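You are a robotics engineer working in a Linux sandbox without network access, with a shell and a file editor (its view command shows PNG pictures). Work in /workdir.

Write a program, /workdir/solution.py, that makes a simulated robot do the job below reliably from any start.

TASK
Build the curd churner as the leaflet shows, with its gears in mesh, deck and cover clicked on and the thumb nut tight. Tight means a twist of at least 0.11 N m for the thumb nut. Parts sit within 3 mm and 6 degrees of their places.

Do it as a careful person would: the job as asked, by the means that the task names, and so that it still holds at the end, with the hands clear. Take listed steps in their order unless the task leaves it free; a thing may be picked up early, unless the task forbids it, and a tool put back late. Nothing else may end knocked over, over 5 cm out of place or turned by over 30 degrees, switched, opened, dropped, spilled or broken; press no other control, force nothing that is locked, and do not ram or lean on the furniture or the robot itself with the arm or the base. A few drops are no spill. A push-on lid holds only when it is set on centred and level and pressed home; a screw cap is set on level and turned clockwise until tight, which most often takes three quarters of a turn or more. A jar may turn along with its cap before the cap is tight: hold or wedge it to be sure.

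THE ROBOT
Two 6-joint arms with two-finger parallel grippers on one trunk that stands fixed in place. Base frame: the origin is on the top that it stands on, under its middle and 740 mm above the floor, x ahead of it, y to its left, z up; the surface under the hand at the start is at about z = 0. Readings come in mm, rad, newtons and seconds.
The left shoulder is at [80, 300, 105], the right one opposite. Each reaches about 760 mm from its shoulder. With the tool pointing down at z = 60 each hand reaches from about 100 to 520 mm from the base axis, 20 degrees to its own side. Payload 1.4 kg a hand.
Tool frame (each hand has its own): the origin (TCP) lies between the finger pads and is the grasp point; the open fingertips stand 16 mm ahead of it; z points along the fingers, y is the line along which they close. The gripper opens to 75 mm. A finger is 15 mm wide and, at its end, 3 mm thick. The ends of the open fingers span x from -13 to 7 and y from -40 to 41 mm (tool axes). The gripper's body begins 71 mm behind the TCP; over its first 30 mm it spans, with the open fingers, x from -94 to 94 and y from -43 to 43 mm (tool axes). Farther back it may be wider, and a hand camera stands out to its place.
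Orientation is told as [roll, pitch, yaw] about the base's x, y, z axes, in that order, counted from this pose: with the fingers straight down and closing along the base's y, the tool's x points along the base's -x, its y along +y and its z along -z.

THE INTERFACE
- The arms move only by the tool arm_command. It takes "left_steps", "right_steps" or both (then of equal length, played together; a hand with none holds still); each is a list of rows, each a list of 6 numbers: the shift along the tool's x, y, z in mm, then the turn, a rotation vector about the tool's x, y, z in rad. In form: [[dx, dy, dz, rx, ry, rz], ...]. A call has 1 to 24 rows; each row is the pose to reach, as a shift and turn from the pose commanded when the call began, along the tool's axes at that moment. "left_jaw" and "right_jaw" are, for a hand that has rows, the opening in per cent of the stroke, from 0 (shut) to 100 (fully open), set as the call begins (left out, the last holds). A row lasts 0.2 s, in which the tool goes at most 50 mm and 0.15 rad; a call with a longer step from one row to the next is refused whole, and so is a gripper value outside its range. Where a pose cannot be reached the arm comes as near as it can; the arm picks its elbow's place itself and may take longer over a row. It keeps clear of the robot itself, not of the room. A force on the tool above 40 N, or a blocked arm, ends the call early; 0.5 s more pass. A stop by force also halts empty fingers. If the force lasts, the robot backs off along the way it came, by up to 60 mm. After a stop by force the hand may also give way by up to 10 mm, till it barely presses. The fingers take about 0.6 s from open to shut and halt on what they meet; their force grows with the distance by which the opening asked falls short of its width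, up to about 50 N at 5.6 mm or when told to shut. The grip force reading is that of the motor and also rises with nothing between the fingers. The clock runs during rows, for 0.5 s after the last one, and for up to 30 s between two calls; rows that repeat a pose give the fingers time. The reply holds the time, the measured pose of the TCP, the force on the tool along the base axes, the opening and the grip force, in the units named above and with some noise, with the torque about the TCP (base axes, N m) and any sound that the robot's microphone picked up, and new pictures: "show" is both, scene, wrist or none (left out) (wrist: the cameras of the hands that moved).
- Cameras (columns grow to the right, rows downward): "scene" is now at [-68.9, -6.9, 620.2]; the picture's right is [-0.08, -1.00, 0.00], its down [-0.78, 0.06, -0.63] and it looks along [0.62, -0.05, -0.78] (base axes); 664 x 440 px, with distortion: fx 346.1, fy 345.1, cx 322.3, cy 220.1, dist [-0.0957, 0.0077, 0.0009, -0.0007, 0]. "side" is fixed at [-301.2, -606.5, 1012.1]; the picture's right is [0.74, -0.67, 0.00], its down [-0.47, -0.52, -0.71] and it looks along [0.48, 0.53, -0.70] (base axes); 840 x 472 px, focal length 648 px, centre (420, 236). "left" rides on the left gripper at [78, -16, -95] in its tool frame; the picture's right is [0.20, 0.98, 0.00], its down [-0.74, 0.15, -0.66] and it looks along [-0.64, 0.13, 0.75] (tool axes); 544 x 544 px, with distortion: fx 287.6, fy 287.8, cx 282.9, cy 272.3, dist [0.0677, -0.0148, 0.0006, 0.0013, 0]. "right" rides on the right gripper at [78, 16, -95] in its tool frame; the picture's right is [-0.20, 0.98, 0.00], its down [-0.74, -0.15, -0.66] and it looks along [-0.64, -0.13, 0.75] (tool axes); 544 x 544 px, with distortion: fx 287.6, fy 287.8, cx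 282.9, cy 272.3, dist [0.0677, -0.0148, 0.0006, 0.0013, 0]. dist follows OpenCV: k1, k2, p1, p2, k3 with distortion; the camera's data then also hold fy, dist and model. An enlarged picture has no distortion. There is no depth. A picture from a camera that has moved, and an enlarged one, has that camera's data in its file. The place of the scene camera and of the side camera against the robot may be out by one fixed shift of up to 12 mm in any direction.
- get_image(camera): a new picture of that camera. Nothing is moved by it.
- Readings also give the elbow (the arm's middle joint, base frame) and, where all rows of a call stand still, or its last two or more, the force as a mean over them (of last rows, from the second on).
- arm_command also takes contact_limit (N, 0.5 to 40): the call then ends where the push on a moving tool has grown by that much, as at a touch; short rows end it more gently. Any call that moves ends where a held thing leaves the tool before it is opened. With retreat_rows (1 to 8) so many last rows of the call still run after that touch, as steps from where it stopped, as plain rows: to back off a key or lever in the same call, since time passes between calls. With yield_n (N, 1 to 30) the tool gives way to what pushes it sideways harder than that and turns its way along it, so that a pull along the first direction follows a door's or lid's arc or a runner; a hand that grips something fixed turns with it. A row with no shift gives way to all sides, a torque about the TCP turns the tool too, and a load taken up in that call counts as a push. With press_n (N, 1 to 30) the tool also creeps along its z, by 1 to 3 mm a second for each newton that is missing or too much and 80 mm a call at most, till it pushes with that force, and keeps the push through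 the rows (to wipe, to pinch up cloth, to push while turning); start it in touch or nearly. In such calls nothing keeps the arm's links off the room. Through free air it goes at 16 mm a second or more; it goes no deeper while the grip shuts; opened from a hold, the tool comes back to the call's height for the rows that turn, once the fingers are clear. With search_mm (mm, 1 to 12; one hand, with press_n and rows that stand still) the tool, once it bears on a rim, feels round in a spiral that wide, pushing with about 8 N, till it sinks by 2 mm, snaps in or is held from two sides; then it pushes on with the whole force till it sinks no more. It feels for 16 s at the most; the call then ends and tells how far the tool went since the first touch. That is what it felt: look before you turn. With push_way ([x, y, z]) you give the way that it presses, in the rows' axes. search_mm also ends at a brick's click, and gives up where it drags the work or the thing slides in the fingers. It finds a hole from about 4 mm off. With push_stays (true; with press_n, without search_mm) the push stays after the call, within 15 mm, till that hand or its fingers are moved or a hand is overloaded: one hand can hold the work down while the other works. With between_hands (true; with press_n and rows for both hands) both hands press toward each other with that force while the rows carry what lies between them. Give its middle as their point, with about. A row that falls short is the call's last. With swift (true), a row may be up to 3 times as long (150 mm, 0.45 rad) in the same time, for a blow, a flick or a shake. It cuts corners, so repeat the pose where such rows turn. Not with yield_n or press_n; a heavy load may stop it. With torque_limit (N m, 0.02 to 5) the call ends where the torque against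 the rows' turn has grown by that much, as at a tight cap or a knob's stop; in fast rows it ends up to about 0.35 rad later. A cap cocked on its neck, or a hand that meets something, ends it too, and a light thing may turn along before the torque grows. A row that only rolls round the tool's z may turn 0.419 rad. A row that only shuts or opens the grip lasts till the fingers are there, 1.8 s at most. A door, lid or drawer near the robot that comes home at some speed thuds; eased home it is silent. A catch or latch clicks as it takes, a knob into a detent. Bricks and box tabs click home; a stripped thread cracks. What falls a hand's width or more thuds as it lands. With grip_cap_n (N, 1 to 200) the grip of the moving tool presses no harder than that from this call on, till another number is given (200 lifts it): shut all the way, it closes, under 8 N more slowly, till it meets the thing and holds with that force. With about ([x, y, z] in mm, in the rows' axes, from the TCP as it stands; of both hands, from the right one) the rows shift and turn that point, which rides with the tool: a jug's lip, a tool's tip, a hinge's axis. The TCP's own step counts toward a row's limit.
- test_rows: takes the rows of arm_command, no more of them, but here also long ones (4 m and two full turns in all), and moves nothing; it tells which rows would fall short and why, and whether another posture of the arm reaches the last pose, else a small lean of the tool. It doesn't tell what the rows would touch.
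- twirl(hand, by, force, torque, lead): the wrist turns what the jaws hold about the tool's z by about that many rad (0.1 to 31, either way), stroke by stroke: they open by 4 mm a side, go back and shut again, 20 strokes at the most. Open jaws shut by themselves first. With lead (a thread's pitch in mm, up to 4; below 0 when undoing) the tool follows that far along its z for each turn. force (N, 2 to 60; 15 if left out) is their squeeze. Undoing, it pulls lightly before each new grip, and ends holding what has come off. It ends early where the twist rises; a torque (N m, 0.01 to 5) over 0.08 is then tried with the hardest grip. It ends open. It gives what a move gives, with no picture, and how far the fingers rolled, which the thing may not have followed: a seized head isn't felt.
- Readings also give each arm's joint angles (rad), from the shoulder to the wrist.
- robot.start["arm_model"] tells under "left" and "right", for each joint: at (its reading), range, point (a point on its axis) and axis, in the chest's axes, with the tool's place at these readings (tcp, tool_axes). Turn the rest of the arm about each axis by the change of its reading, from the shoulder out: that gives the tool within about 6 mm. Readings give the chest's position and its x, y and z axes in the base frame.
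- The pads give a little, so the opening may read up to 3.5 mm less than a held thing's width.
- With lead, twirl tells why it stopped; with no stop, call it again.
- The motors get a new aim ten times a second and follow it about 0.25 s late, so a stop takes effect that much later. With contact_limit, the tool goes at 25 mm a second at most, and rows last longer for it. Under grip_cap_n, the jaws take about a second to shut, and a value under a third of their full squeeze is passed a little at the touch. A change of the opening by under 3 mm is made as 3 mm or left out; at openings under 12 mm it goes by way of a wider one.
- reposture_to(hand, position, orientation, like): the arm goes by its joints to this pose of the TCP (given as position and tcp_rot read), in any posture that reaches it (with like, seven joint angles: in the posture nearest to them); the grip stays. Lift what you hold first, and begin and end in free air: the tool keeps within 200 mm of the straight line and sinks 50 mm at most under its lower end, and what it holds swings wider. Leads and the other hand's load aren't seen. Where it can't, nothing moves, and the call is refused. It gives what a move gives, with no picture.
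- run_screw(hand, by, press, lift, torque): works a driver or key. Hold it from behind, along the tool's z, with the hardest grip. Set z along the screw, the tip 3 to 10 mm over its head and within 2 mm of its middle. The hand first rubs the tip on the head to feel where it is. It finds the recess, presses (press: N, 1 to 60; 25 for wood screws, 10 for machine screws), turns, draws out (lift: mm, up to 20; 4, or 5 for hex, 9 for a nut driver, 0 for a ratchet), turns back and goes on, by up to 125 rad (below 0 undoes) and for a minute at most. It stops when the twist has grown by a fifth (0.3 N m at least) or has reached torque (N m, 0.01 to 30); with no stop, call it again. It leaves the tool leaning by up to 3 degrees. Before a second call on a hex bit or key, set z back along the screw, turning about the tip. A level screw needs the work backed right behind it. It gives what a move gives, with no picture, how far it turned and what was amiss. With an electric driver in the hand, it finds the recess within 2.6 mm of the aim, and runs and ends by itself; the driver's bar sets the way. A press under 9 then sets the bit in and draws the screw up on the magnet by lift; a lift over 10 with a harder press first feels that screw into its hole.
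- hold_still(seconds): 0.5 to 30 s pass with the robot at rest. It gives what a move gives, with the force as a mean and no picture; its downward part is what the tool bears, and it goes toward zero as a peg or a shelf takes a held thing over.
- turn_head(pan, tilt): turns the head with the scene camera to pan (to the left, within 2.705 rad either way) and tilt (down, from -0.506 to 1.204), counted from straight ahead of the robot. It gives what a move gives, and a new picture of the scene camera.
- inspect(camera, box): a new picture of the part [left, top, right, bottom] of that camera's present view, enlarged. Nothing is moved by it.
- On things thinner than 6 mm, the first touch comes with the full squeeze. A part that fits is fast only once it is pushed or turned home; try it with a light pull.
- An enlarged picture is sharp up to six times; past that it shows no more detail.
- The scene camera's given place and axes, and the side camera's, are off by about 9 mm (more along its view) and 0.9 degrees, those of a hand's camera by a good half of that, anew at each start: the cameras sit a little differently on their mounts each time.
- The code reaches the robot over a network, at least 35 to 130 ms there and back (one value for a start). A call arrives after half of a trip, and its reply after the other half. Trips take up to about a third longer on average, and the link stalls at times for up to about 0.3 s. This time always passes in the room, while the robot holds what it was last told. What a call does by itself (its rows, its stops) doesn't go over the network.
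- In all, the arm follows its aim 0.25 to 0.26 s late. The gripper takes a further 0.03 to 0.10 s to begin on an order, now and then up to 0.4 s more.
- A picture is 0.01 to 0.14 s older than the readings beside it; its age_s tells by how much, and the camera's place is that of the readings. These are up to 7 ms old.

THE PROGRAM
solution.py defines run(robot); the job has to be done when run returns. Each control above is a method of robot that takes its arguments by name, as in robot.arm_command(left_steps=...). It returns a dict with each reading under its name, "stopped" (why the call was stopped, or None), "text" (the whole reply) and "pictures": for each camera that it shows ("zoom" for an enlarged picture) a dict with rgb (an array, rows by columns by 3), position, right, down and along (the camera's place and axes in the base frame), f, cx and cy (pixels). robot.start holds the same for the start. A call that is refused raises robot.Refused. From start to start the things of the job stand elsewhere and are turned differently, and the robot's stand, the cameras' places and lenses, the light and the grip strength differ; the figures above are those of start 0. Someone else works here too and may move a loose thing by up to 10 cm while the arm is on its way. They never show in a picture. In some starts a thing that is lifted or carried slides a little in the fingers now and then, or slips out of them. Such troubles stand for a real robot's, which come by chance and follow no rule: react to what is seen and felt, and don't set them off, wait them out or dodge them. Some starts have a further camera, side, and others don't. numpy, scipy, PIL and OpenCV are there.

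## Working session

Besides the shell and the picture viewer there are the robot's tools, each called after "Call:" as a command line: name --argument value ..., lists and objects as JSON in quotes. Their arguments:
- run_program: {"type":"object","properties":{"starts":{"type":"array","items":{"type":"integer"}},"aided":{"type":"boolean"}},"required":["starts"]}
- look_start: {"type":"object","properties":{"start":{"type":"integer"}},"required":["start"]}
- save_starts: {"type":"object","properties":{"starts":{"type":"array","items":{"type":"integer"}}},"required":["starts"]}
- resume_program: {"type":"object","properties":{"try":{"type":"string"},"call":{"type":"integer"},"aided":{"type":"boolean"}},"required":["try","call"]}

Start 0 reads:
t: 0.0
left_position: [395.4, 295.8, 113.0]
left_tcp_rot: [-0.005, 0.021, 0.005]
left_contact_force: [-0.5, -0.1, -0.1]
left_wrist_torque: [0.0, -0.01, -0.01]
left_opening: 75.0
left_grasp_force: 0.0
left_joint angles: [0.009, 0.44, 0.0, 1.337, 1.386, 1.566, 0.012]
left_elbow: [192.9, 299.0, 344.0]
right_position: [397.0, -295.5, 119.0]
right_tcp_rot: [0.005, 0.035, -0.002]
right_contact_force: [0.9, 0.3, -0.1]
right_wrist_torque: [0.04, -0.03, 0.0]
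right_opening: 75.0
right_grasp_force: 0.1
right_joint angles: [0.009, 0.461, 0.0, 1.285, 1.429, 1.566, 0.01]
right_elbow: [198.1, -299.0, 340.9]
chest position: [0.0, 0.2, 105.0]
chest axes: [[1.0, 0.0, 0.0], [0.0, 1.0, 0.0], [0.0, 0.0, 1.0]]
head pan, tilt: [-0.075, 0.894]
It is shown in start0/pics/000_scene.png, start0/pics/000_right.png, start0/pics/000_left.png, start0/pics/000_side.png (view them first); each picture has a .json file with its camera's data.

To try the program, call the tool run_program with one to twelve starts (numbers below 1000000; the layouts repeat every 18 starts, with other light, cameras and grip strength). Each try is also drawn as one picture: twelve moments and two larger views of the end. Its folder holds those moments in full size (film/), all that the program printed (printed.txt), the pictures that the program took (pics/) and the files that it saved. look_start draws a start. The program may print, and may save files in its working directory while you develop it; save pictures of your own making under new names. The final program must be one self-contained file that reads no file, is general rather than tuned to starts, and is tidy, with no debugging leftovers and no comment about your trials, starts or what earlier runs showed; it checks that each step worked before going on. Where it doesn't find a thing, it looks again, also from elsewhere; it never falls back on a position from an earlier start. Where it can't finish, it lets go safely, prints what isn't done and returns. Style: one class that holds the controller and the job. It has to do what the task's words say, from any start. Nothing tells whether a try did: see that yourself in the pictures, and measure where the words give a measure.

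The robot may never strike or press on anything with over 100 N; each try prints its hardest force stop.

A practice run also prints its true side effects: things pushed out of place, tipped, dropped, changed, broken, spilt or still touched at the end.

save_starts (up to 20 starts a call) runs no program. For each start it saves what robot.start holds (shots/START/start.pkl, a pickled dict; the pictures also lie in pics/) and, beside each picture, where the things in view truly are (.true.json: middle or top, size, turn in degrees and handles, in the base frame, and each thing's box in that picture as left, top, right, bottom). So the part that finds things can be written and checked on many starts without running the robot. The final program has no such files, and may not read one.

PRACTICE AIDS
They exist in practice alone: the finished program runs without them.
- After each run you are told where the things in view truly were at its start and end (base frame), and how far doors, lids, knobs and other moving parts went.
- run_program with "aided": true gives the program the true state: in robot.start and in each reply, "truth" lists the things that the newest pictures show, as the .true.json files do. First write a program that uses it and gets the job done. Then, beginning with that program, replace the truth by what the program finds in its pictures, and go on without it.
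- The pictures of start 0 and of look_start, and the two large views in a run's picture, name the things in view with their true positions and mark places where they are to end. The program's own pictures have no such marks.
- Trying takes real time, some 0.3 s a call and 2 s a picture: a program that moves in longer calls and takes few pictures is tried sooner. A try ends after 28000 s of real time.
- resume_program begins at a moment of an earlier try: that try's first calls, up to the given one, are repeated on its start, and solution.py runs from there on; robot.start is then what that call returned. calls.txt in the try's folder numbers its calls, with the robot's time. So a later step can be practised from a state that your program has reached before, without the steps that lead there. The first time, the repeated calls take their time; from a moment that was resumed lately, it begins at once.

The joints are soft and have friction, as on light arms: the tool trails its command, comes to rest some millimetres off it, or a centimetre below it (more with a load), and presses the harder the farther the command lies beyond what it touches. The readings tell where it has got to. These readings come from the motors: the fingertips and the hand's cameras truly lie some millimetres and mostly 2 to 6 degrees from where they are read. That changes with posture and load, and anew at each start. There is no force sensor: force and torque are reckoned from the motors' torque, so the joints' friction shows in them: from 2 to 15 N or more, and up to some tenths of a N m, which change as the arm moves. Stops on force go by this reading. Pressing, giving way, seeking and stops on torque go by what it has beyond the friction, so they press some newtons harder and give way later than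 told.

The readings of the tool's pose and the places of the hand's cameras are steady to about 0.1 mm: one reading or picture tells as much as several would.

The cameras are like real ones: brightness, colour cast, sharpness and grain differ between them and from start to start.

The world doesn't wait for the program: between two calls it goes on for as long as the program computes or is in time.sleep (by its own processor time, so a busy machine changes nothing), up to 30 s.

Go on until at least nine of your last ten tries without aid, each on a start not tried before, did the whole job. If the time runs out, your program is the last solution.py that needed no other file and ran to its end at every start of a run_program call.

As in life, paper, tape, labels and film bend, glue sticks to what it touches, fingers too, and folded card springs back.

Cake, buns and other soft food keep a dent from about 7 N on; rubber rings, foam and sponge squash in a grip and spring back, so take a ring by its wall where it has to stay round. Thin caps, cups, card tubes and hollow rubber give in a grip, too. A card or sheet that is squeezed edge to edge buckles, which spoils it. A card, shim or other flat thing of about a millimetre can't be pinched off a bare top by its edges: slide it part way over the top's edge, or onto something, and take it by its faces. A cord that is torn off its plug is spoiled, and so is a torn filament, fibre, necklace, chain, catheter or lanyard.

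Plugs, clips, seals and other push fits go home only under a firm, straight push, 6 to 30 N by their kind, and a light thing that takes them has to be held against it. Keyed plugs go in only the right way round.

```bash
cd /workdir; ls -laR . | head -50; nproc; free -g; python3 -c "import numpy, scipy, cv2, PIL; print(numpy.__version__, scipy.__version__, cv2.__version__, PIL.__version__)"; python3 --version; pip list 2>/dev/null
```

```text
.:
total 16
drwxr-xr-x  4 agent agent 4096 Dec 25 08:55 .
drwxr-xr-x 22 root  root  4096 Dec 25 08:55 ..
drwxr-xr-x  2 agent agent 4096 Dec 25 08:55 pics
drwxr-xr-x  3 agent agent 4096 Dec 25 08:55 start0

./pics:
total 8
drwxr-xr-x 2 agent agent 4096 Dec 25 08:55 .
drwxr-xr-x 4 agent agent 4096 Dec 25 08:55 ..

./start0:
total 12
drwxr-xr-x 3 agent agent 4096 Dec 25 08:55 .
drwxr-xr-x 4 agent agent 4096 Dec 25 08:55 ..
drwxr-xr-x 2 agent agent 4096 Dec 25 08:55 pics

./start0/pics:
total 1656
drwxr-xr-x 2 agent agent   4096 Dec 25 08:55 .
drwxr-xr-x 3 agent agent   4096 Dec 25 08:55 ..
-rw-r--r-- 1 agent agent    272 Jan  1  1970 000_left.json
-rw-r--r-- 1 agent agent 297665 Jan  1  1970 000_left.png
-rw-r--r-- 1 agent agent    275 Jan  1  1970 000_right.json
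-rw-r--r-- 1 agent agent 325740 Jan  1  1970 000_right.png
-rw-r--r-- 1 agent agent    274 Jan  1  1970 000_scene.json
-rw-r--r-- 1 agent agent 416570 Jan  1  1970 000_scene.png
-rw-r--r-- 1 agent agent    196 Jan  1  1970 000_side.json
-rw-r--r-- 1 agent agent 624663 Jan  1  1970 000_side.png
2
               total        used        free      shared  buff/cache   available
Mem:               3           0           3           0           0           3
Swap:              0           0           0
2.3.5 1.16.1 4.12.0 12.3.0
Python 3.13.15
```

View /workdir/start0/pics/000_scene.png

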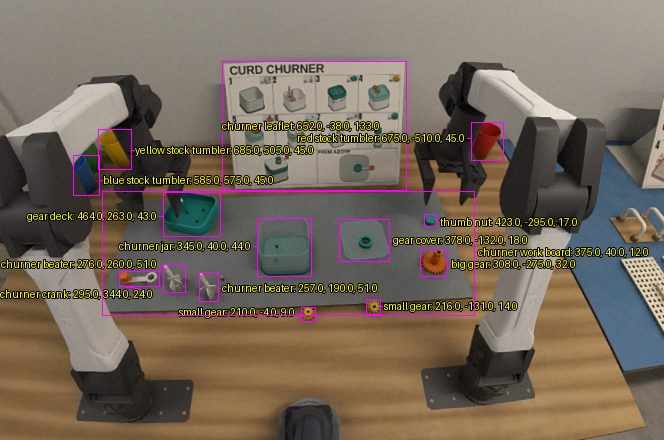

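View /workdir/start0/pics/000_side.png

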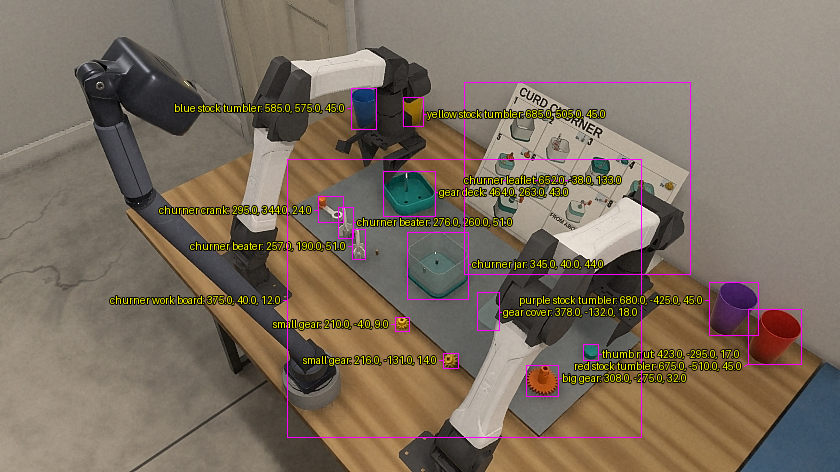

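View /workdir/start0/pics/000_left.png

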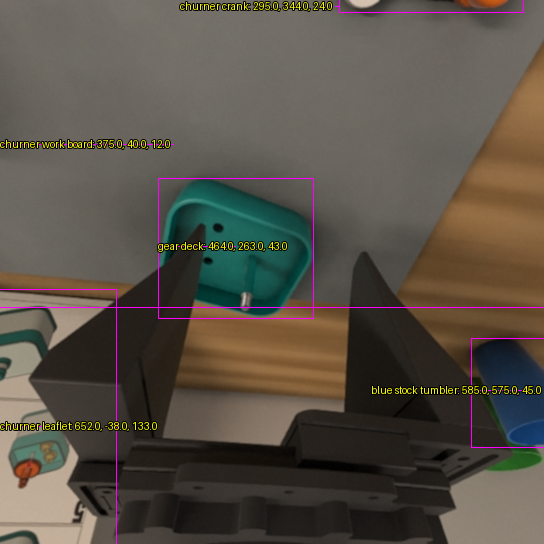

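View /workdir/start0/pics/000_right.png

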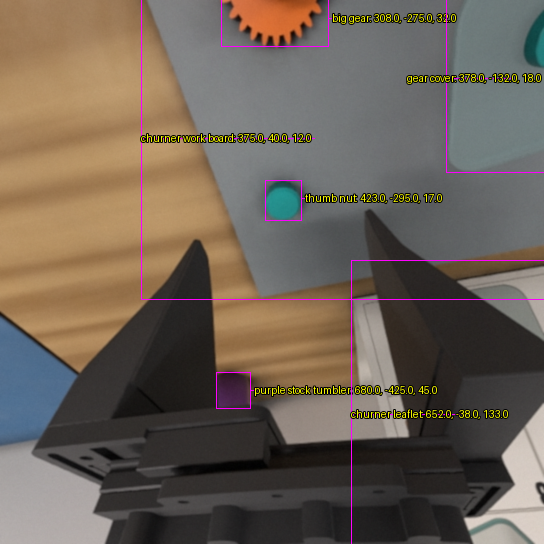

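Call:
save_starts --starts '[0,1,2,3,4,5,6,7,8,9,10,11,12,13,14,15,16,17]'

```text
shots/0: start.pkl, pics/000_scene.true.json, pics/000_right.true.json, pics/000_left.true.json, pics/000_side.true.json
shots/1: start.pkl, pics/000_scene.true.json, pics/000_right.true.json, pics/000_left.true.json, pics/000_side.true.json
shots/2: start.pkl, pics/000_scene.true.json, pics/000_right.true.json, pics/000_left.true.json, pics/000_side.true.json
shots/3: start.pkl, pics/000_scene.true.json, pics/000_right.true.json, pics/000_left.true.json, pics/000_side.true.json
shots/4: start.pkl, pics/000_scene.true.json, pics/000_right.true.json, pics/000_left.true.json, pics/000_side.true.json
shots/5: start.pkl, pics/000_scene.true.json, pics/000_right.true.json, pics/000_left.true.json, pics/000_side.true.json
shots/6: start.pkl, pics/000_scene.true.json, pics/000_right.true.json, pics/000_left.true.json, pics/000_side.true.json
shots/7: start.pkl, pics/000_scene.true.json, pics/000_right.true.json, pics/000_left.true.json, pics/000_side.true.json
shots/8: start.pkl, pics/000_scene.true.json, pics/000_right.true.json, pics/000_left.true.json, pics/000_side.true.json
shots/9: start.pkl, pics/000_scene.true.json, pics/000_right.true.json, pics/000_left.true.json, pics/000_side.true.json
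shots/10: start.pkl, pics/000_scene.true.json, pics/000_right.true.json, pics/000_left.true.json, pics/000_side.true.json
shots/11: start.pkl, pics/000_scene.true.json, pics/000_right.true.json, pics/000_left.true.json, pics/000_side.true.json
shots/12: start.pkl, pics/000_scene.true.json, pics/000_right.true.json, pics/000_left.true.json, pics/000_side.true.json
shots/13: start.pkl, pics/000_scene.true.json, pics/000_right.true.json, pics/000_left.true.json, pics/000_side.true.json
shots/14: start.pkl, pics/000_scene.true.json, pics/000_right.true.json, pics/000_left.true.json, pics/000_side.true.json
shots/15: start.pkl, pics/000_scene.true.json, pics/000_right.true.json, pics/000_left.true.json, pics/000_side.true.json
shots/16: start.pkl, pics/000_scene.true.json, pics/000_right.true.json, pics/000_left.true.json, pics/000_side.true.json
shots/17: start.pkl, pics/000_scene.true.json, pics/000_right.true.json, pics/000_left.true.json, pics/000_side.true.json
```

```bash
cd /workdir; cat start0/pics/*.json; cat > solution.py <<'EOF'
import pickle
def run(robot):
    print(robot.start.keys())
    print(robot.start["text"])
    print(robot.start["arm_model"])
    print([m for m in dir(robot) if not m.startswith('_')])
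    r = robot.inspect(camera="scene", box=[215,55,415,195])
    print(r["text"])
    print({k:(v if k!='rgb' else v.shape) for k,v in r["pictures"]["zoom"].items()})
    for box in ([220,70,320,135],[310,70,410,135],[220,110,320,190],[310,110,410,190]):
        robot.inspect(camera="scene", box=box)
    for box in ([250,210,320,285],[155,185,230,245],[110,255,230,310],[330,205,460,290],[290,290,390,330]):
        robot.inspect(camera="scene", box=box)
EOF
```

```text
{"position": [320.2, 279.8, 210.4], "right": [-0.2065, 0.9785, -0.0008], "down": [0.7514, 0.159, 0.6404], "along": [0.6268, 0.1316, -0.768], "f": 287.6, "cx": 282.9, "cy": 272.3, "fy": 287.8, "dist": [0.0677, -0.0148, 0.0006, 0.0013, 0], "model": "radial", "age_s": 0.032}{"position": [321.5, -280.6, 216.1], "right": [0.2045, 0.9789, -0.0019], "down": [0.7608, -0.1577, 0.6296], "along": [0.616, -0.1303, -0.7769], "f": 287.6, "cx": 282.9, "cy": 272.3, "fy": 287.8, "dist": [0.0677, -0.0148, 0.0006, 0.0013, 0], "model": "radial", "age_s": 0.035}{"position": [-68.9, -6.9, 620.2], "right": [-0.0752, -0.9972, 0.0], "down": [-0.7772, 0.0586, -0.6265], "along": [0.6247, -0.0471, -0.7794], "f": 346.1, "cx": 322.3, "cy": 220.1, "fy": 345.1, "dist": [-0.0957, 0.0077, 0.0009, -0.0007, 0], "model": "radial", "age_s": 0.048}{"position": [-301.2, -606.5, 1012.1], "right": [0.743, -0.6693, 0.0], "down": [-0.4684, -0.5201, -0.7142], "along": [0.478, 0.5307, -0.6999], "f": 648.4, "cx": 420.0, "cy": 236.0, "age_s": 0.021}
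```

Call:
run_program --starts '[0]' --aided true

```text
start 0: the program ran to its end; ended at 1 s after 10 calls; force stops 0; side effects: none; picture: runs/002_start0/film.png
truly, at the start (base frame, mm): churner beater middle [257.0, 190.0, 51.0], turned 103.0 degrees; small gear middle [216.0, -131.0, 14.0], turned -146.0 degrees; churner beater middle [276.0, 260.0, 51.0], turned 71.0 degrees; small gear middle [210.0, -4.0, 9.0], turned -151.0 degrees; big gear middle [308.0, -275.0, 32.0], turned -134.0 degrees; churner crank middle [295.0, 344.0, 24.0], turned 93.0 degrees; gear deck middle [464.0, 263.0, 43.0], turned 75.0 degrees; gear cover middle [378.0, -132.0, 18.0], turned -174.0 degrees; thumb nut middle [423.0, -295.0, 17.0], turned -177.0 degrees; churner jar middle [345.0, 40.0, 44.0], turned -90.0 degrees; churner work board middle [375.0, 40.0, 12.0], turned -90.0 degrees; purple stock tumbler middle [680.0, -425.0, 45.0], turned 90.0 degrees; blue stock tumbler middle [585.0, 575.0, 45.0], turned 90.0 degrees; churner leaflet middle [652.0, -38.0, 133.0], turned -90.0 degrees; red stock tumbler middle [675.0, -510.0, 45.0], turned 90.0 degrees; yellow stock tumbler middle [685.0, 505.0, 45.0], turned 90.0 degrees
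truly, at the end (base frame, mm): churner beater middle [257.0, 190.0, 51.0], turned 103.0 degrees; small gear middle [216.0, -131.0, 14.0], turned -146.0 degrees; churner beater middle [276.0, 260.0, 51.0], turned 71.0 degrees; small gear middle [210.0, -4.0, 9.0], turned -151.0 degrees; big gear middle [308.0, -275.0, 32.0], turned -134.0 degrees; churner crank middle [295.0, 344.0, 24.0], turned 93.0 degrees; gear deck middle [464.0, 263.0, 43.0], turned 75.0 degrees; gear cover middle [378.0, -132.0, 18.0], turned -174.0 degrees; thumb nut middle [423.0, -295.0, 17.0], turned -177.0 degrees; churner jar middle [345.0, 40.0, 44.0], turned -90.0 degrees; churner work board middle [375.0, 40.0, 12.0], turned -90.0 degrees; purple stock tumbler middle [680.0, -425.0, 45.0], turned 90.0 degrees; blue stock tumbler middle [585.0, 575.0, 45.0], turned 90.0 degrees; churner leaflet middle [652.0, -38.0, 133.0], turned -90.0 degrees; red stock tumbler middle [675.0, -510.0, 45.0], turned 90.0 degrees; yellow stock tumbler middle [685.0, 505.0, 45.0], turned 90.0 degrees
5.4, 295.8, 113.0]
left_tcp_rot: [-0.005, 0.021, 0.005]
left_contact_force: [-0.5, -0.1, -0.1]
left_wrist_torque: [0.0, -0.01, -0.01]
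left_opening: 75.0
left_grasp_force: 0.0
left_joint angles: [0.009, 0.44, 0.0, 1.337, 1.386, 1.566, 0.012]
left_elbow: [192.9, 299.0, 344.0]
right_position: [397.0, -295.5, 119.0]
right_tcp_rot: [0.005, 0.035, -0.002]
right_contact_force: [0.9, 0.3, -0.1]
right_wrist_torque: [0.04, -0.03, 0.0]
right_opening: 75.0
right_grasp_force: 0.1
right_joint angles: [0.009, 0.461, 0.0, 1.285, 1.429, 1.566, 0.01]
right_elbow: [198.1, -299.0, 340.9]
chest position: [0.0, 0.2, 105.0]
chest axes: [[1.0, 0.0, 0.0], [0.0, 1.0, 0.0], [0.0, 0.0, 1.0]]
head pan, tilt: [-0.075, 0.894]
{'left': {'at': [0.0082, 0.44052, 0.0, 1.33692, 1.38492, 1.56504, 0.01257], 'range': [[-2.58309, 3.01942], [-1.53589, 2.05949], [0.0, 0.0], [0.03491, 3.05433], [-1.53589, 1.53589], [0.03491, 3.10669], [-2.05949, 2.05949]], 'point': [[60.0, 300.0, -40.9], [80.0, 299.8, 0.0], [80.0, 299.8, 0.0], [192.6, 298.9, 238.8], [444.7, 296.8, 247.3], [482.6, 296.5, 172.5], [442.4, 296.7, 138.0]], 'axis': [[0.0, 0.0, -1.0], [0.0082, 1.0, 0.0], [0.0, 0.0, 0.0], [0.0082, 1.0, 0.0], [0.0082, 1.0, 0.0], [0.9998, -0.0082, -0.0208], [0.0209, 0.0056, 0.9998]], 'slides': [False, False, False, False, False, False, False], 'tcp': [395.7, 295.7, 7.9], 'tool_axes': [[-0.9998, -0.0044, 0.0209], [-0.0045, 1.0, -0.0055], [-0.0209, -0.0056, -0.9998]]}, 'right': {'at': [0.00908, 0.46147, 0.0, 1.28509, 1.42995, 1.56539, 0.01012], 'range': [[-2.58309, 3.01942], [-1.53589, 2.05949], [0.0, 0.0], [0.03491, 3.05433], [-1.53589, 1.53589], [0.03491, 3.10669], [-2.05949, 2.05949]], 'point': [[60.0, -300.0, -40.9], [80.0, -299.8, 0.0], [80.0, -299.8, 0.0], [197.5, -298.7, 236.4], [449.3, -296.4, 252.7], [486.2, -296.1, 177.3], [445.4, -296.3, 143.4]], 'axis': [[0.0, 0.0, 1.0], [-0.0092, 1.0, 0.0], [0.0, 0.0, 0.0], [-0.0092, 1.0, 0.0], [-0.0092, 1.0,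 0.0], [-0.9994, -0.0092, 0.0348], [-0.0349, 0.005, -0.9994]], 'slides': [False, False, False, False, False, False, False], 'tcp': [396.9, -295.6, 14.0], 'tool_axes': [[-0.9994, 0.001, 0.0349], [0.0012, 1.0, 0.005], [-0.0349, 0.005, -0.9994]]}}
['Refused', 'start']
3.02 times; it has an f, cx and cy of its own
{'position': array([-68.9,  -6.9, 620.2]), 'right': array([-0.0752, -0.9972,  0.    ]), 'down': array([-0.7772,  0.0586, -0.6265]), 'along': array([ 0.6247, -0.0471, -0.7794]), 'f': 1043.6, 'cx': 354.6, 'cy': 516.5, 'age_s': 0.037, 'rgb': (441, 664, 3)}
```

```bash
cd /workdir; ls -R runs/002_start0; cat runs/002_start0/printed.txt | head -30; cat runs/002_start0/calls.txt; cat shots/0/pics/000_scene.true.json
```

```text
runs/002_start0:
calls.txt
film
film.png
pics
printed.txt
solution.py

runs/002_start0/film:
00_0s.png
01_0s.png
02_0s.png
03_0s.png
04_0s.png
05_0s.png
06_1s.png
07_1s.png
08_1s.png
09_1s.png
10_1s.png
11_1s.png

runs/002_start0/pics:
000_left.json
000_left.png
000_right.json
000_right.png
000_scene.json
000_scene.png
000_side.json
000_side.png
001_zoom.json
001_zoom.png
002_zoom.json
002_zoom.png
003_zoom.json
003_zoom.png
004_zoom.json
004_zoom.png
005_zoom.json
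005_zoom.png
006_zoom.json
006_zoom.png
007_zoom.json
007_zoom.png
008_zoom.json
008_zoom.png
009_zoom.json
009_zoom.png
010_zoom.json
010_zoom.png
dict_keys(['stopped', 'text', 't', 'left_position', 'left_tcp_rot', 'left_contact_force', 'left_wrist_torque', 'left_opening', 'left_grasp_force', 'left_joint angles', 'left_elbow', 'right_position', 'right_tcp_rot', 'right_contact_force', 'right_wrist_torque', 'right_opening', 'right_grasp_force', 'right_joint angles', 'right_elbow', 'chest position', 'chest axes', 'head pan, tilt', 'truth', 'pictures', 'arm_model'])
t: 0.0
left_position: [395.4, 295.8, 113.0]
left_tcp_rot: [-0.005, 0.021, 0.005]
left_contact_force: [-0.5, -0.1, -0.1]
left_wrist_torque: [0.0, -0.01, -0.01]
left_opening: 75.0
left_grasp_force: 0.0
left_joint angles: [0.009, 0.44, 0.0, 1.337, 1.386, 1.566, 0.012]
left_elbow: [192.9, 299.0, 344.0]
right_position: [397.0, -295.5, 119.0]
right_tcp_rot: [0.005, 0.035, -0.002]
right_contact_force: [0.9, 0.3, -0.1]
right_wrist_torque: [0.04, -0.03, 0.0]
right_opening: 75.0
right_grasp_force: 0.1
right_joint angles: [0.009, 0.461, 0.0, 1.285, 1.429, 1.566, 0.01]
right_elbow: [198.1, -299.0, 340.9]
chest position: [0.0, 0.2, 105.0]
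chest axes: [[1.0, 0.0, 0.0], [0.0, 1.0, 0.0], [0.0, 0.0, 1.0]]
head pan, tilt: [-0.075, 0.894]
{'left': {'at': [0.0082, 0.44052, 0.0, 1.33692, 1.38492, 1.56504, 0.01257], 'range': [[-2.58309, 3.01942], [-1.53589, 2.05949], [0.0, 0.0], [0.03491, 3.05433], [-1.53589, 1.53589], [0.03491, 3.10669], [-2.05949, 2.05949]], 'point': [[60.0, 300.0, -40.9], [80.0, 299.8, 0.0], [80.0, 299.8, 0.0], [192.6, 298.9, 238.8], [444.7, 296.8, 247.3], [482.6, 296.5, 172.5], [442.4, 296.7, 138.0]], 'axis': [[0.0, 0.0, -1.0], [0.0082, 1.0, 0.0], [0.0, 0.0, 0.0], [0.0082, 1.0, 0.0], [0.0082, 1.0, 0.0], [0.9998, -0.0082, -0.0208], [0.0209, 0.0056, 0.9998]], 'slides': [False, False, False, False, False, False, False], 'tcp': [395.7, 295.7, 7.9], 'tool_axes': [[-0.9998, -0.0044, 0.0209], [-0.0045, 1.0, -0.0055], [-0.0209, -0.0056, -0.9998]]}, 'right': {'at': [0.00908, 0.46147, 0.0, 1.28509, 1.42995, 1.56539, 0.01012], 'range': [[-2.58309, 3.01942], [-1.53589, 2.05949], [0.0, 0.0], [0.03491, 3.05433], [-1.53589, 1.53589], [0.03491, 3.10669], [-2.05949, 2.05949]], 'point': [[60.0, -300.0, -40.9], [80.0, -299.8, 0.0], [80.0, -299.8, 0.0], [197.5, -298.7, 236.4], [449.3, -296.4, 252.7], [486.2, -296.1, 177.3], [445.4, -296.3, 143.4]], 'axis': [[0.0, 0.0, 1.0], [-0.0092, 1.0, 0.0], [0.0, 0.0, 0.0], [-0.0092, 1.0, 0.0], [-0.0092, 1.0, 0.0], [-0.9994, -0.0092, 0.0348], [-0.0349, 0.005, -0.9994]], 'slides': [False, False, False, False, False, False, False], 'tcp': [396.9, -295.6, 14.0], 'tool_axes': [[-0.9994, 0.001, 0.0349], [0.0012, 1.0, 0.005], [-0.0349, 0.005, -0.9994]]}}
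['Refused', 'start']
3.02 times; it has an f, cx and cy of its own
{'position': array([-68.9,  -6.9, 620.2]), 'right': array([-0.0752, -0.9972,  0.    ]), 'down': array([-0.7772,  0.0586, -0.6265]), 'along': array([ 0.6247, -0.0471, -0.7794]), 'f': 1043.6, 'cx': 354.6, 'cy': 516.5, 'age_s': 0.037, 'rgb': (441, 664, 3)}
1 0.1 s inspect
2 0.2 s inspect
3 0.3 s inspect
4 0.4 s inspect
5 0.5 s inspect
6 0.6 s inspect
7 0.7 s inspect
8 0.8 s inspect
9 1.0 s inspect
10 1.1 s inspect
{"time_s": 0.0, "things": [{"name": "churner beater", "centre": [257.0, 190.0, 51.0], "size": [32.0, 32.0, 84.0], "yaw": 103.0, "tilt": 0, "foot_top_z": [9.0, 93.0], "box": [199, 272, 218, 301]}, {"name": "small gear", "centre": [216.0, -131.0, 14.0], "size": [28.0, 28.0, 17.0], "yaw": -146.0, "tilt": 28, "foot_top_z": [-3.0, 30.0], "box": [366, 299, 380, 314]}, {"name": "churner beater", "centre": [276.0, 260.0, 51.0], "size": [32.0, 32.0, 84.0], "yaw": 71.0, "tilt": 0, "foot_top_z": [9.0, 93.0], "box": [163, 264, 185, 292]}, {"name": "small gear", "centre": [210.0, -4.0, 9.0], "size": [28.0, 28.0, 17.0], "yaw": -151.0, "tilt": 0, "foot_top_z": [0.0, 17.0], "box": [301, 307, 315, 321]}, {"name": "big gear", "centre": [308.0, -275.0, 32.0], "size": [56.0, 55.0, 45.0], "yaw": -134.0, "tilt": 0, "foot_top_z": [9.0, 54.0], "box": [420, 249, 447, 276]}, {"name": "churner crank", "centre": [295.0, 344.0, 24.0], "size": [74.0, 24.0, 30.0], "yaw": 93.0, "tilt": 0, "foot_top_z": [9.0, 39.0], "box": [119, 271, 159, 286]}, {"name": "gear deck", "centre": [464.0, 263.0, 43.0], "size": [108.0, 100.0, 67.0], "yaw": 75.0, "tilt": 0, "foot_top_z": [9.0, 76.0], "box": [163, 192, 220, 236]}, {"name": "gear cover", "centre": [378.0, -132.0, 18.0], "size": [108.0, 100.0, 18.0], "yaw": -174.0, "tilt": 0, "foot_top_z":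 [9.0, 27.0], "box": [339, 219, 389, 261]}, {"name": "thumb nut", "centre": [423.0, -295.0, 17.0], "size": [26.0, 26.0, 15.0], "yaw": -177.0, "tilt": 0, "foot_top_z": [9.0, 24.0], "box": [424, 214, 436, 226]}, {"name": "churner jar", "centre": [345.0, 40.0, 44.0], "size": [106.0, 98.0, 70.0], "yaw": -90.0, "tilt": 0, "foot_top_z": [9.0, 79.0], "box": [257, 218, 311, 276]}, {"name": "churner work board", "centre": [375.0, 40.0, 12.0], "size": [760.0, 300.0, 23.0], "yaw": -90.0, "tilt": 0, "foot_top_z": [0.0, 23.0], "box": [102, 191, 474, 315]}, {"name": "purple stock tumbler", "centre": [680.0, -425.0, 45.0], "size": [68.0, 68.0, 90.0], "yaw": 90.0, "tilt": 0, "foot_top_z": [0.0, 90.0]}, {"name": "blue stock tumbler", "centre": [585.0, 575.0, 45.0], "size": [68.0, 68.0, 90.0], "yaw": 90.0, "tilt": 0, "foot_top_z": [0.0, 90.0], "box": [73, 155, 99, 195]}, {"name": "churner leaflet", "centre": [652.0, -38.0, 133.0], "size": [420.0, 193.0, 265.0], "yaw": -90.0, "tilt": 0, "foot_top_z": [0.0, 265.0], "box": [222, 61, 406, 190]}, {"name": "red stock tumbler", "centre": [675.0, -510.0, 45.0], "size": [68.0, 68.0, 90.0], "yaw": 90.0, "tilt": 0, "foot_top_z": [0.0, 90.0], "box": [471, 122, 503, 160]}, {"name": "yellow stock tumbler", "centre": [685.0, 505.0, 45.0], "size": [68.0, 68.0, 90.0], "yaw": 90.0, "tilt": 0, "foot_top_z": [0.0, 90.0], "box": [98, 129, 131, 169]}]}
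```

View /workdir/runs/002_start0/pics/001_zoom.png

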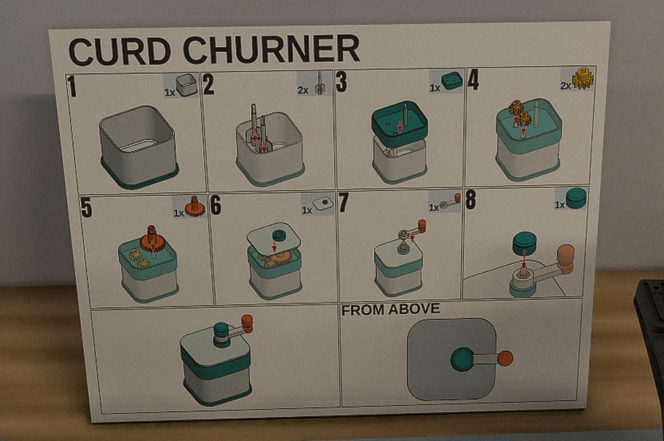

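```bash
cd /workdir; mkdir -p v; cat > tile.py <<'EOF'
import sys, cv2, numpy as np
def tile(files, out, cols=2, w=None, labels=True):
    ims=[cv2.imread(f) if isinstance(f,str) else f for f in files]
    if w: ims=[cv2.resize(i,(w,int(i.shape[0]*w/i.shape[1])),interpolation=cv2.INTER_AREA if w<i.shape[1] else cv2.INTER_CUBIC) for i in ims]
    H=max(i.shape[0] for i in ims); W=max(i.shape[1] for i in ims)
    rows=(len(ims)+cols-1)//cols
    o=np.zeros((rows*H,cols*W,3),np.uint8)
    for k,i in enumerate(ims):
        i=i.copy()
        if labels and isinstance(files[k],str):
            p=files[k].split('/')
            cv2.putText(i,(p[-3][-8:] if len(p)>2 else '')+'/'+p[-1][:-4],(4,14),0,0.45,(0,255,255),1)
        o[k//cols*H:k//cols*H+i.shape[0],k%cols*W:k%cols*W+i.shape[1]]=i
    cv2.imwrite(out,o)
if __name__=='__main__':
    tile(sys.argv[4:],sys.argv[1],int(sys.argv[2]),int(sys.argv[3]) or None)
EOF
python3 tile.py v/a.png 2 0 runs/002_start0/pics/00[2-5]_zoom.png; python3 tile.py v/b.png 3 0 runs/002_start0/pics/00[6-9]_zoom.png runs/002_start0/pics/010_zoom.png
```

```text
(no output)
```

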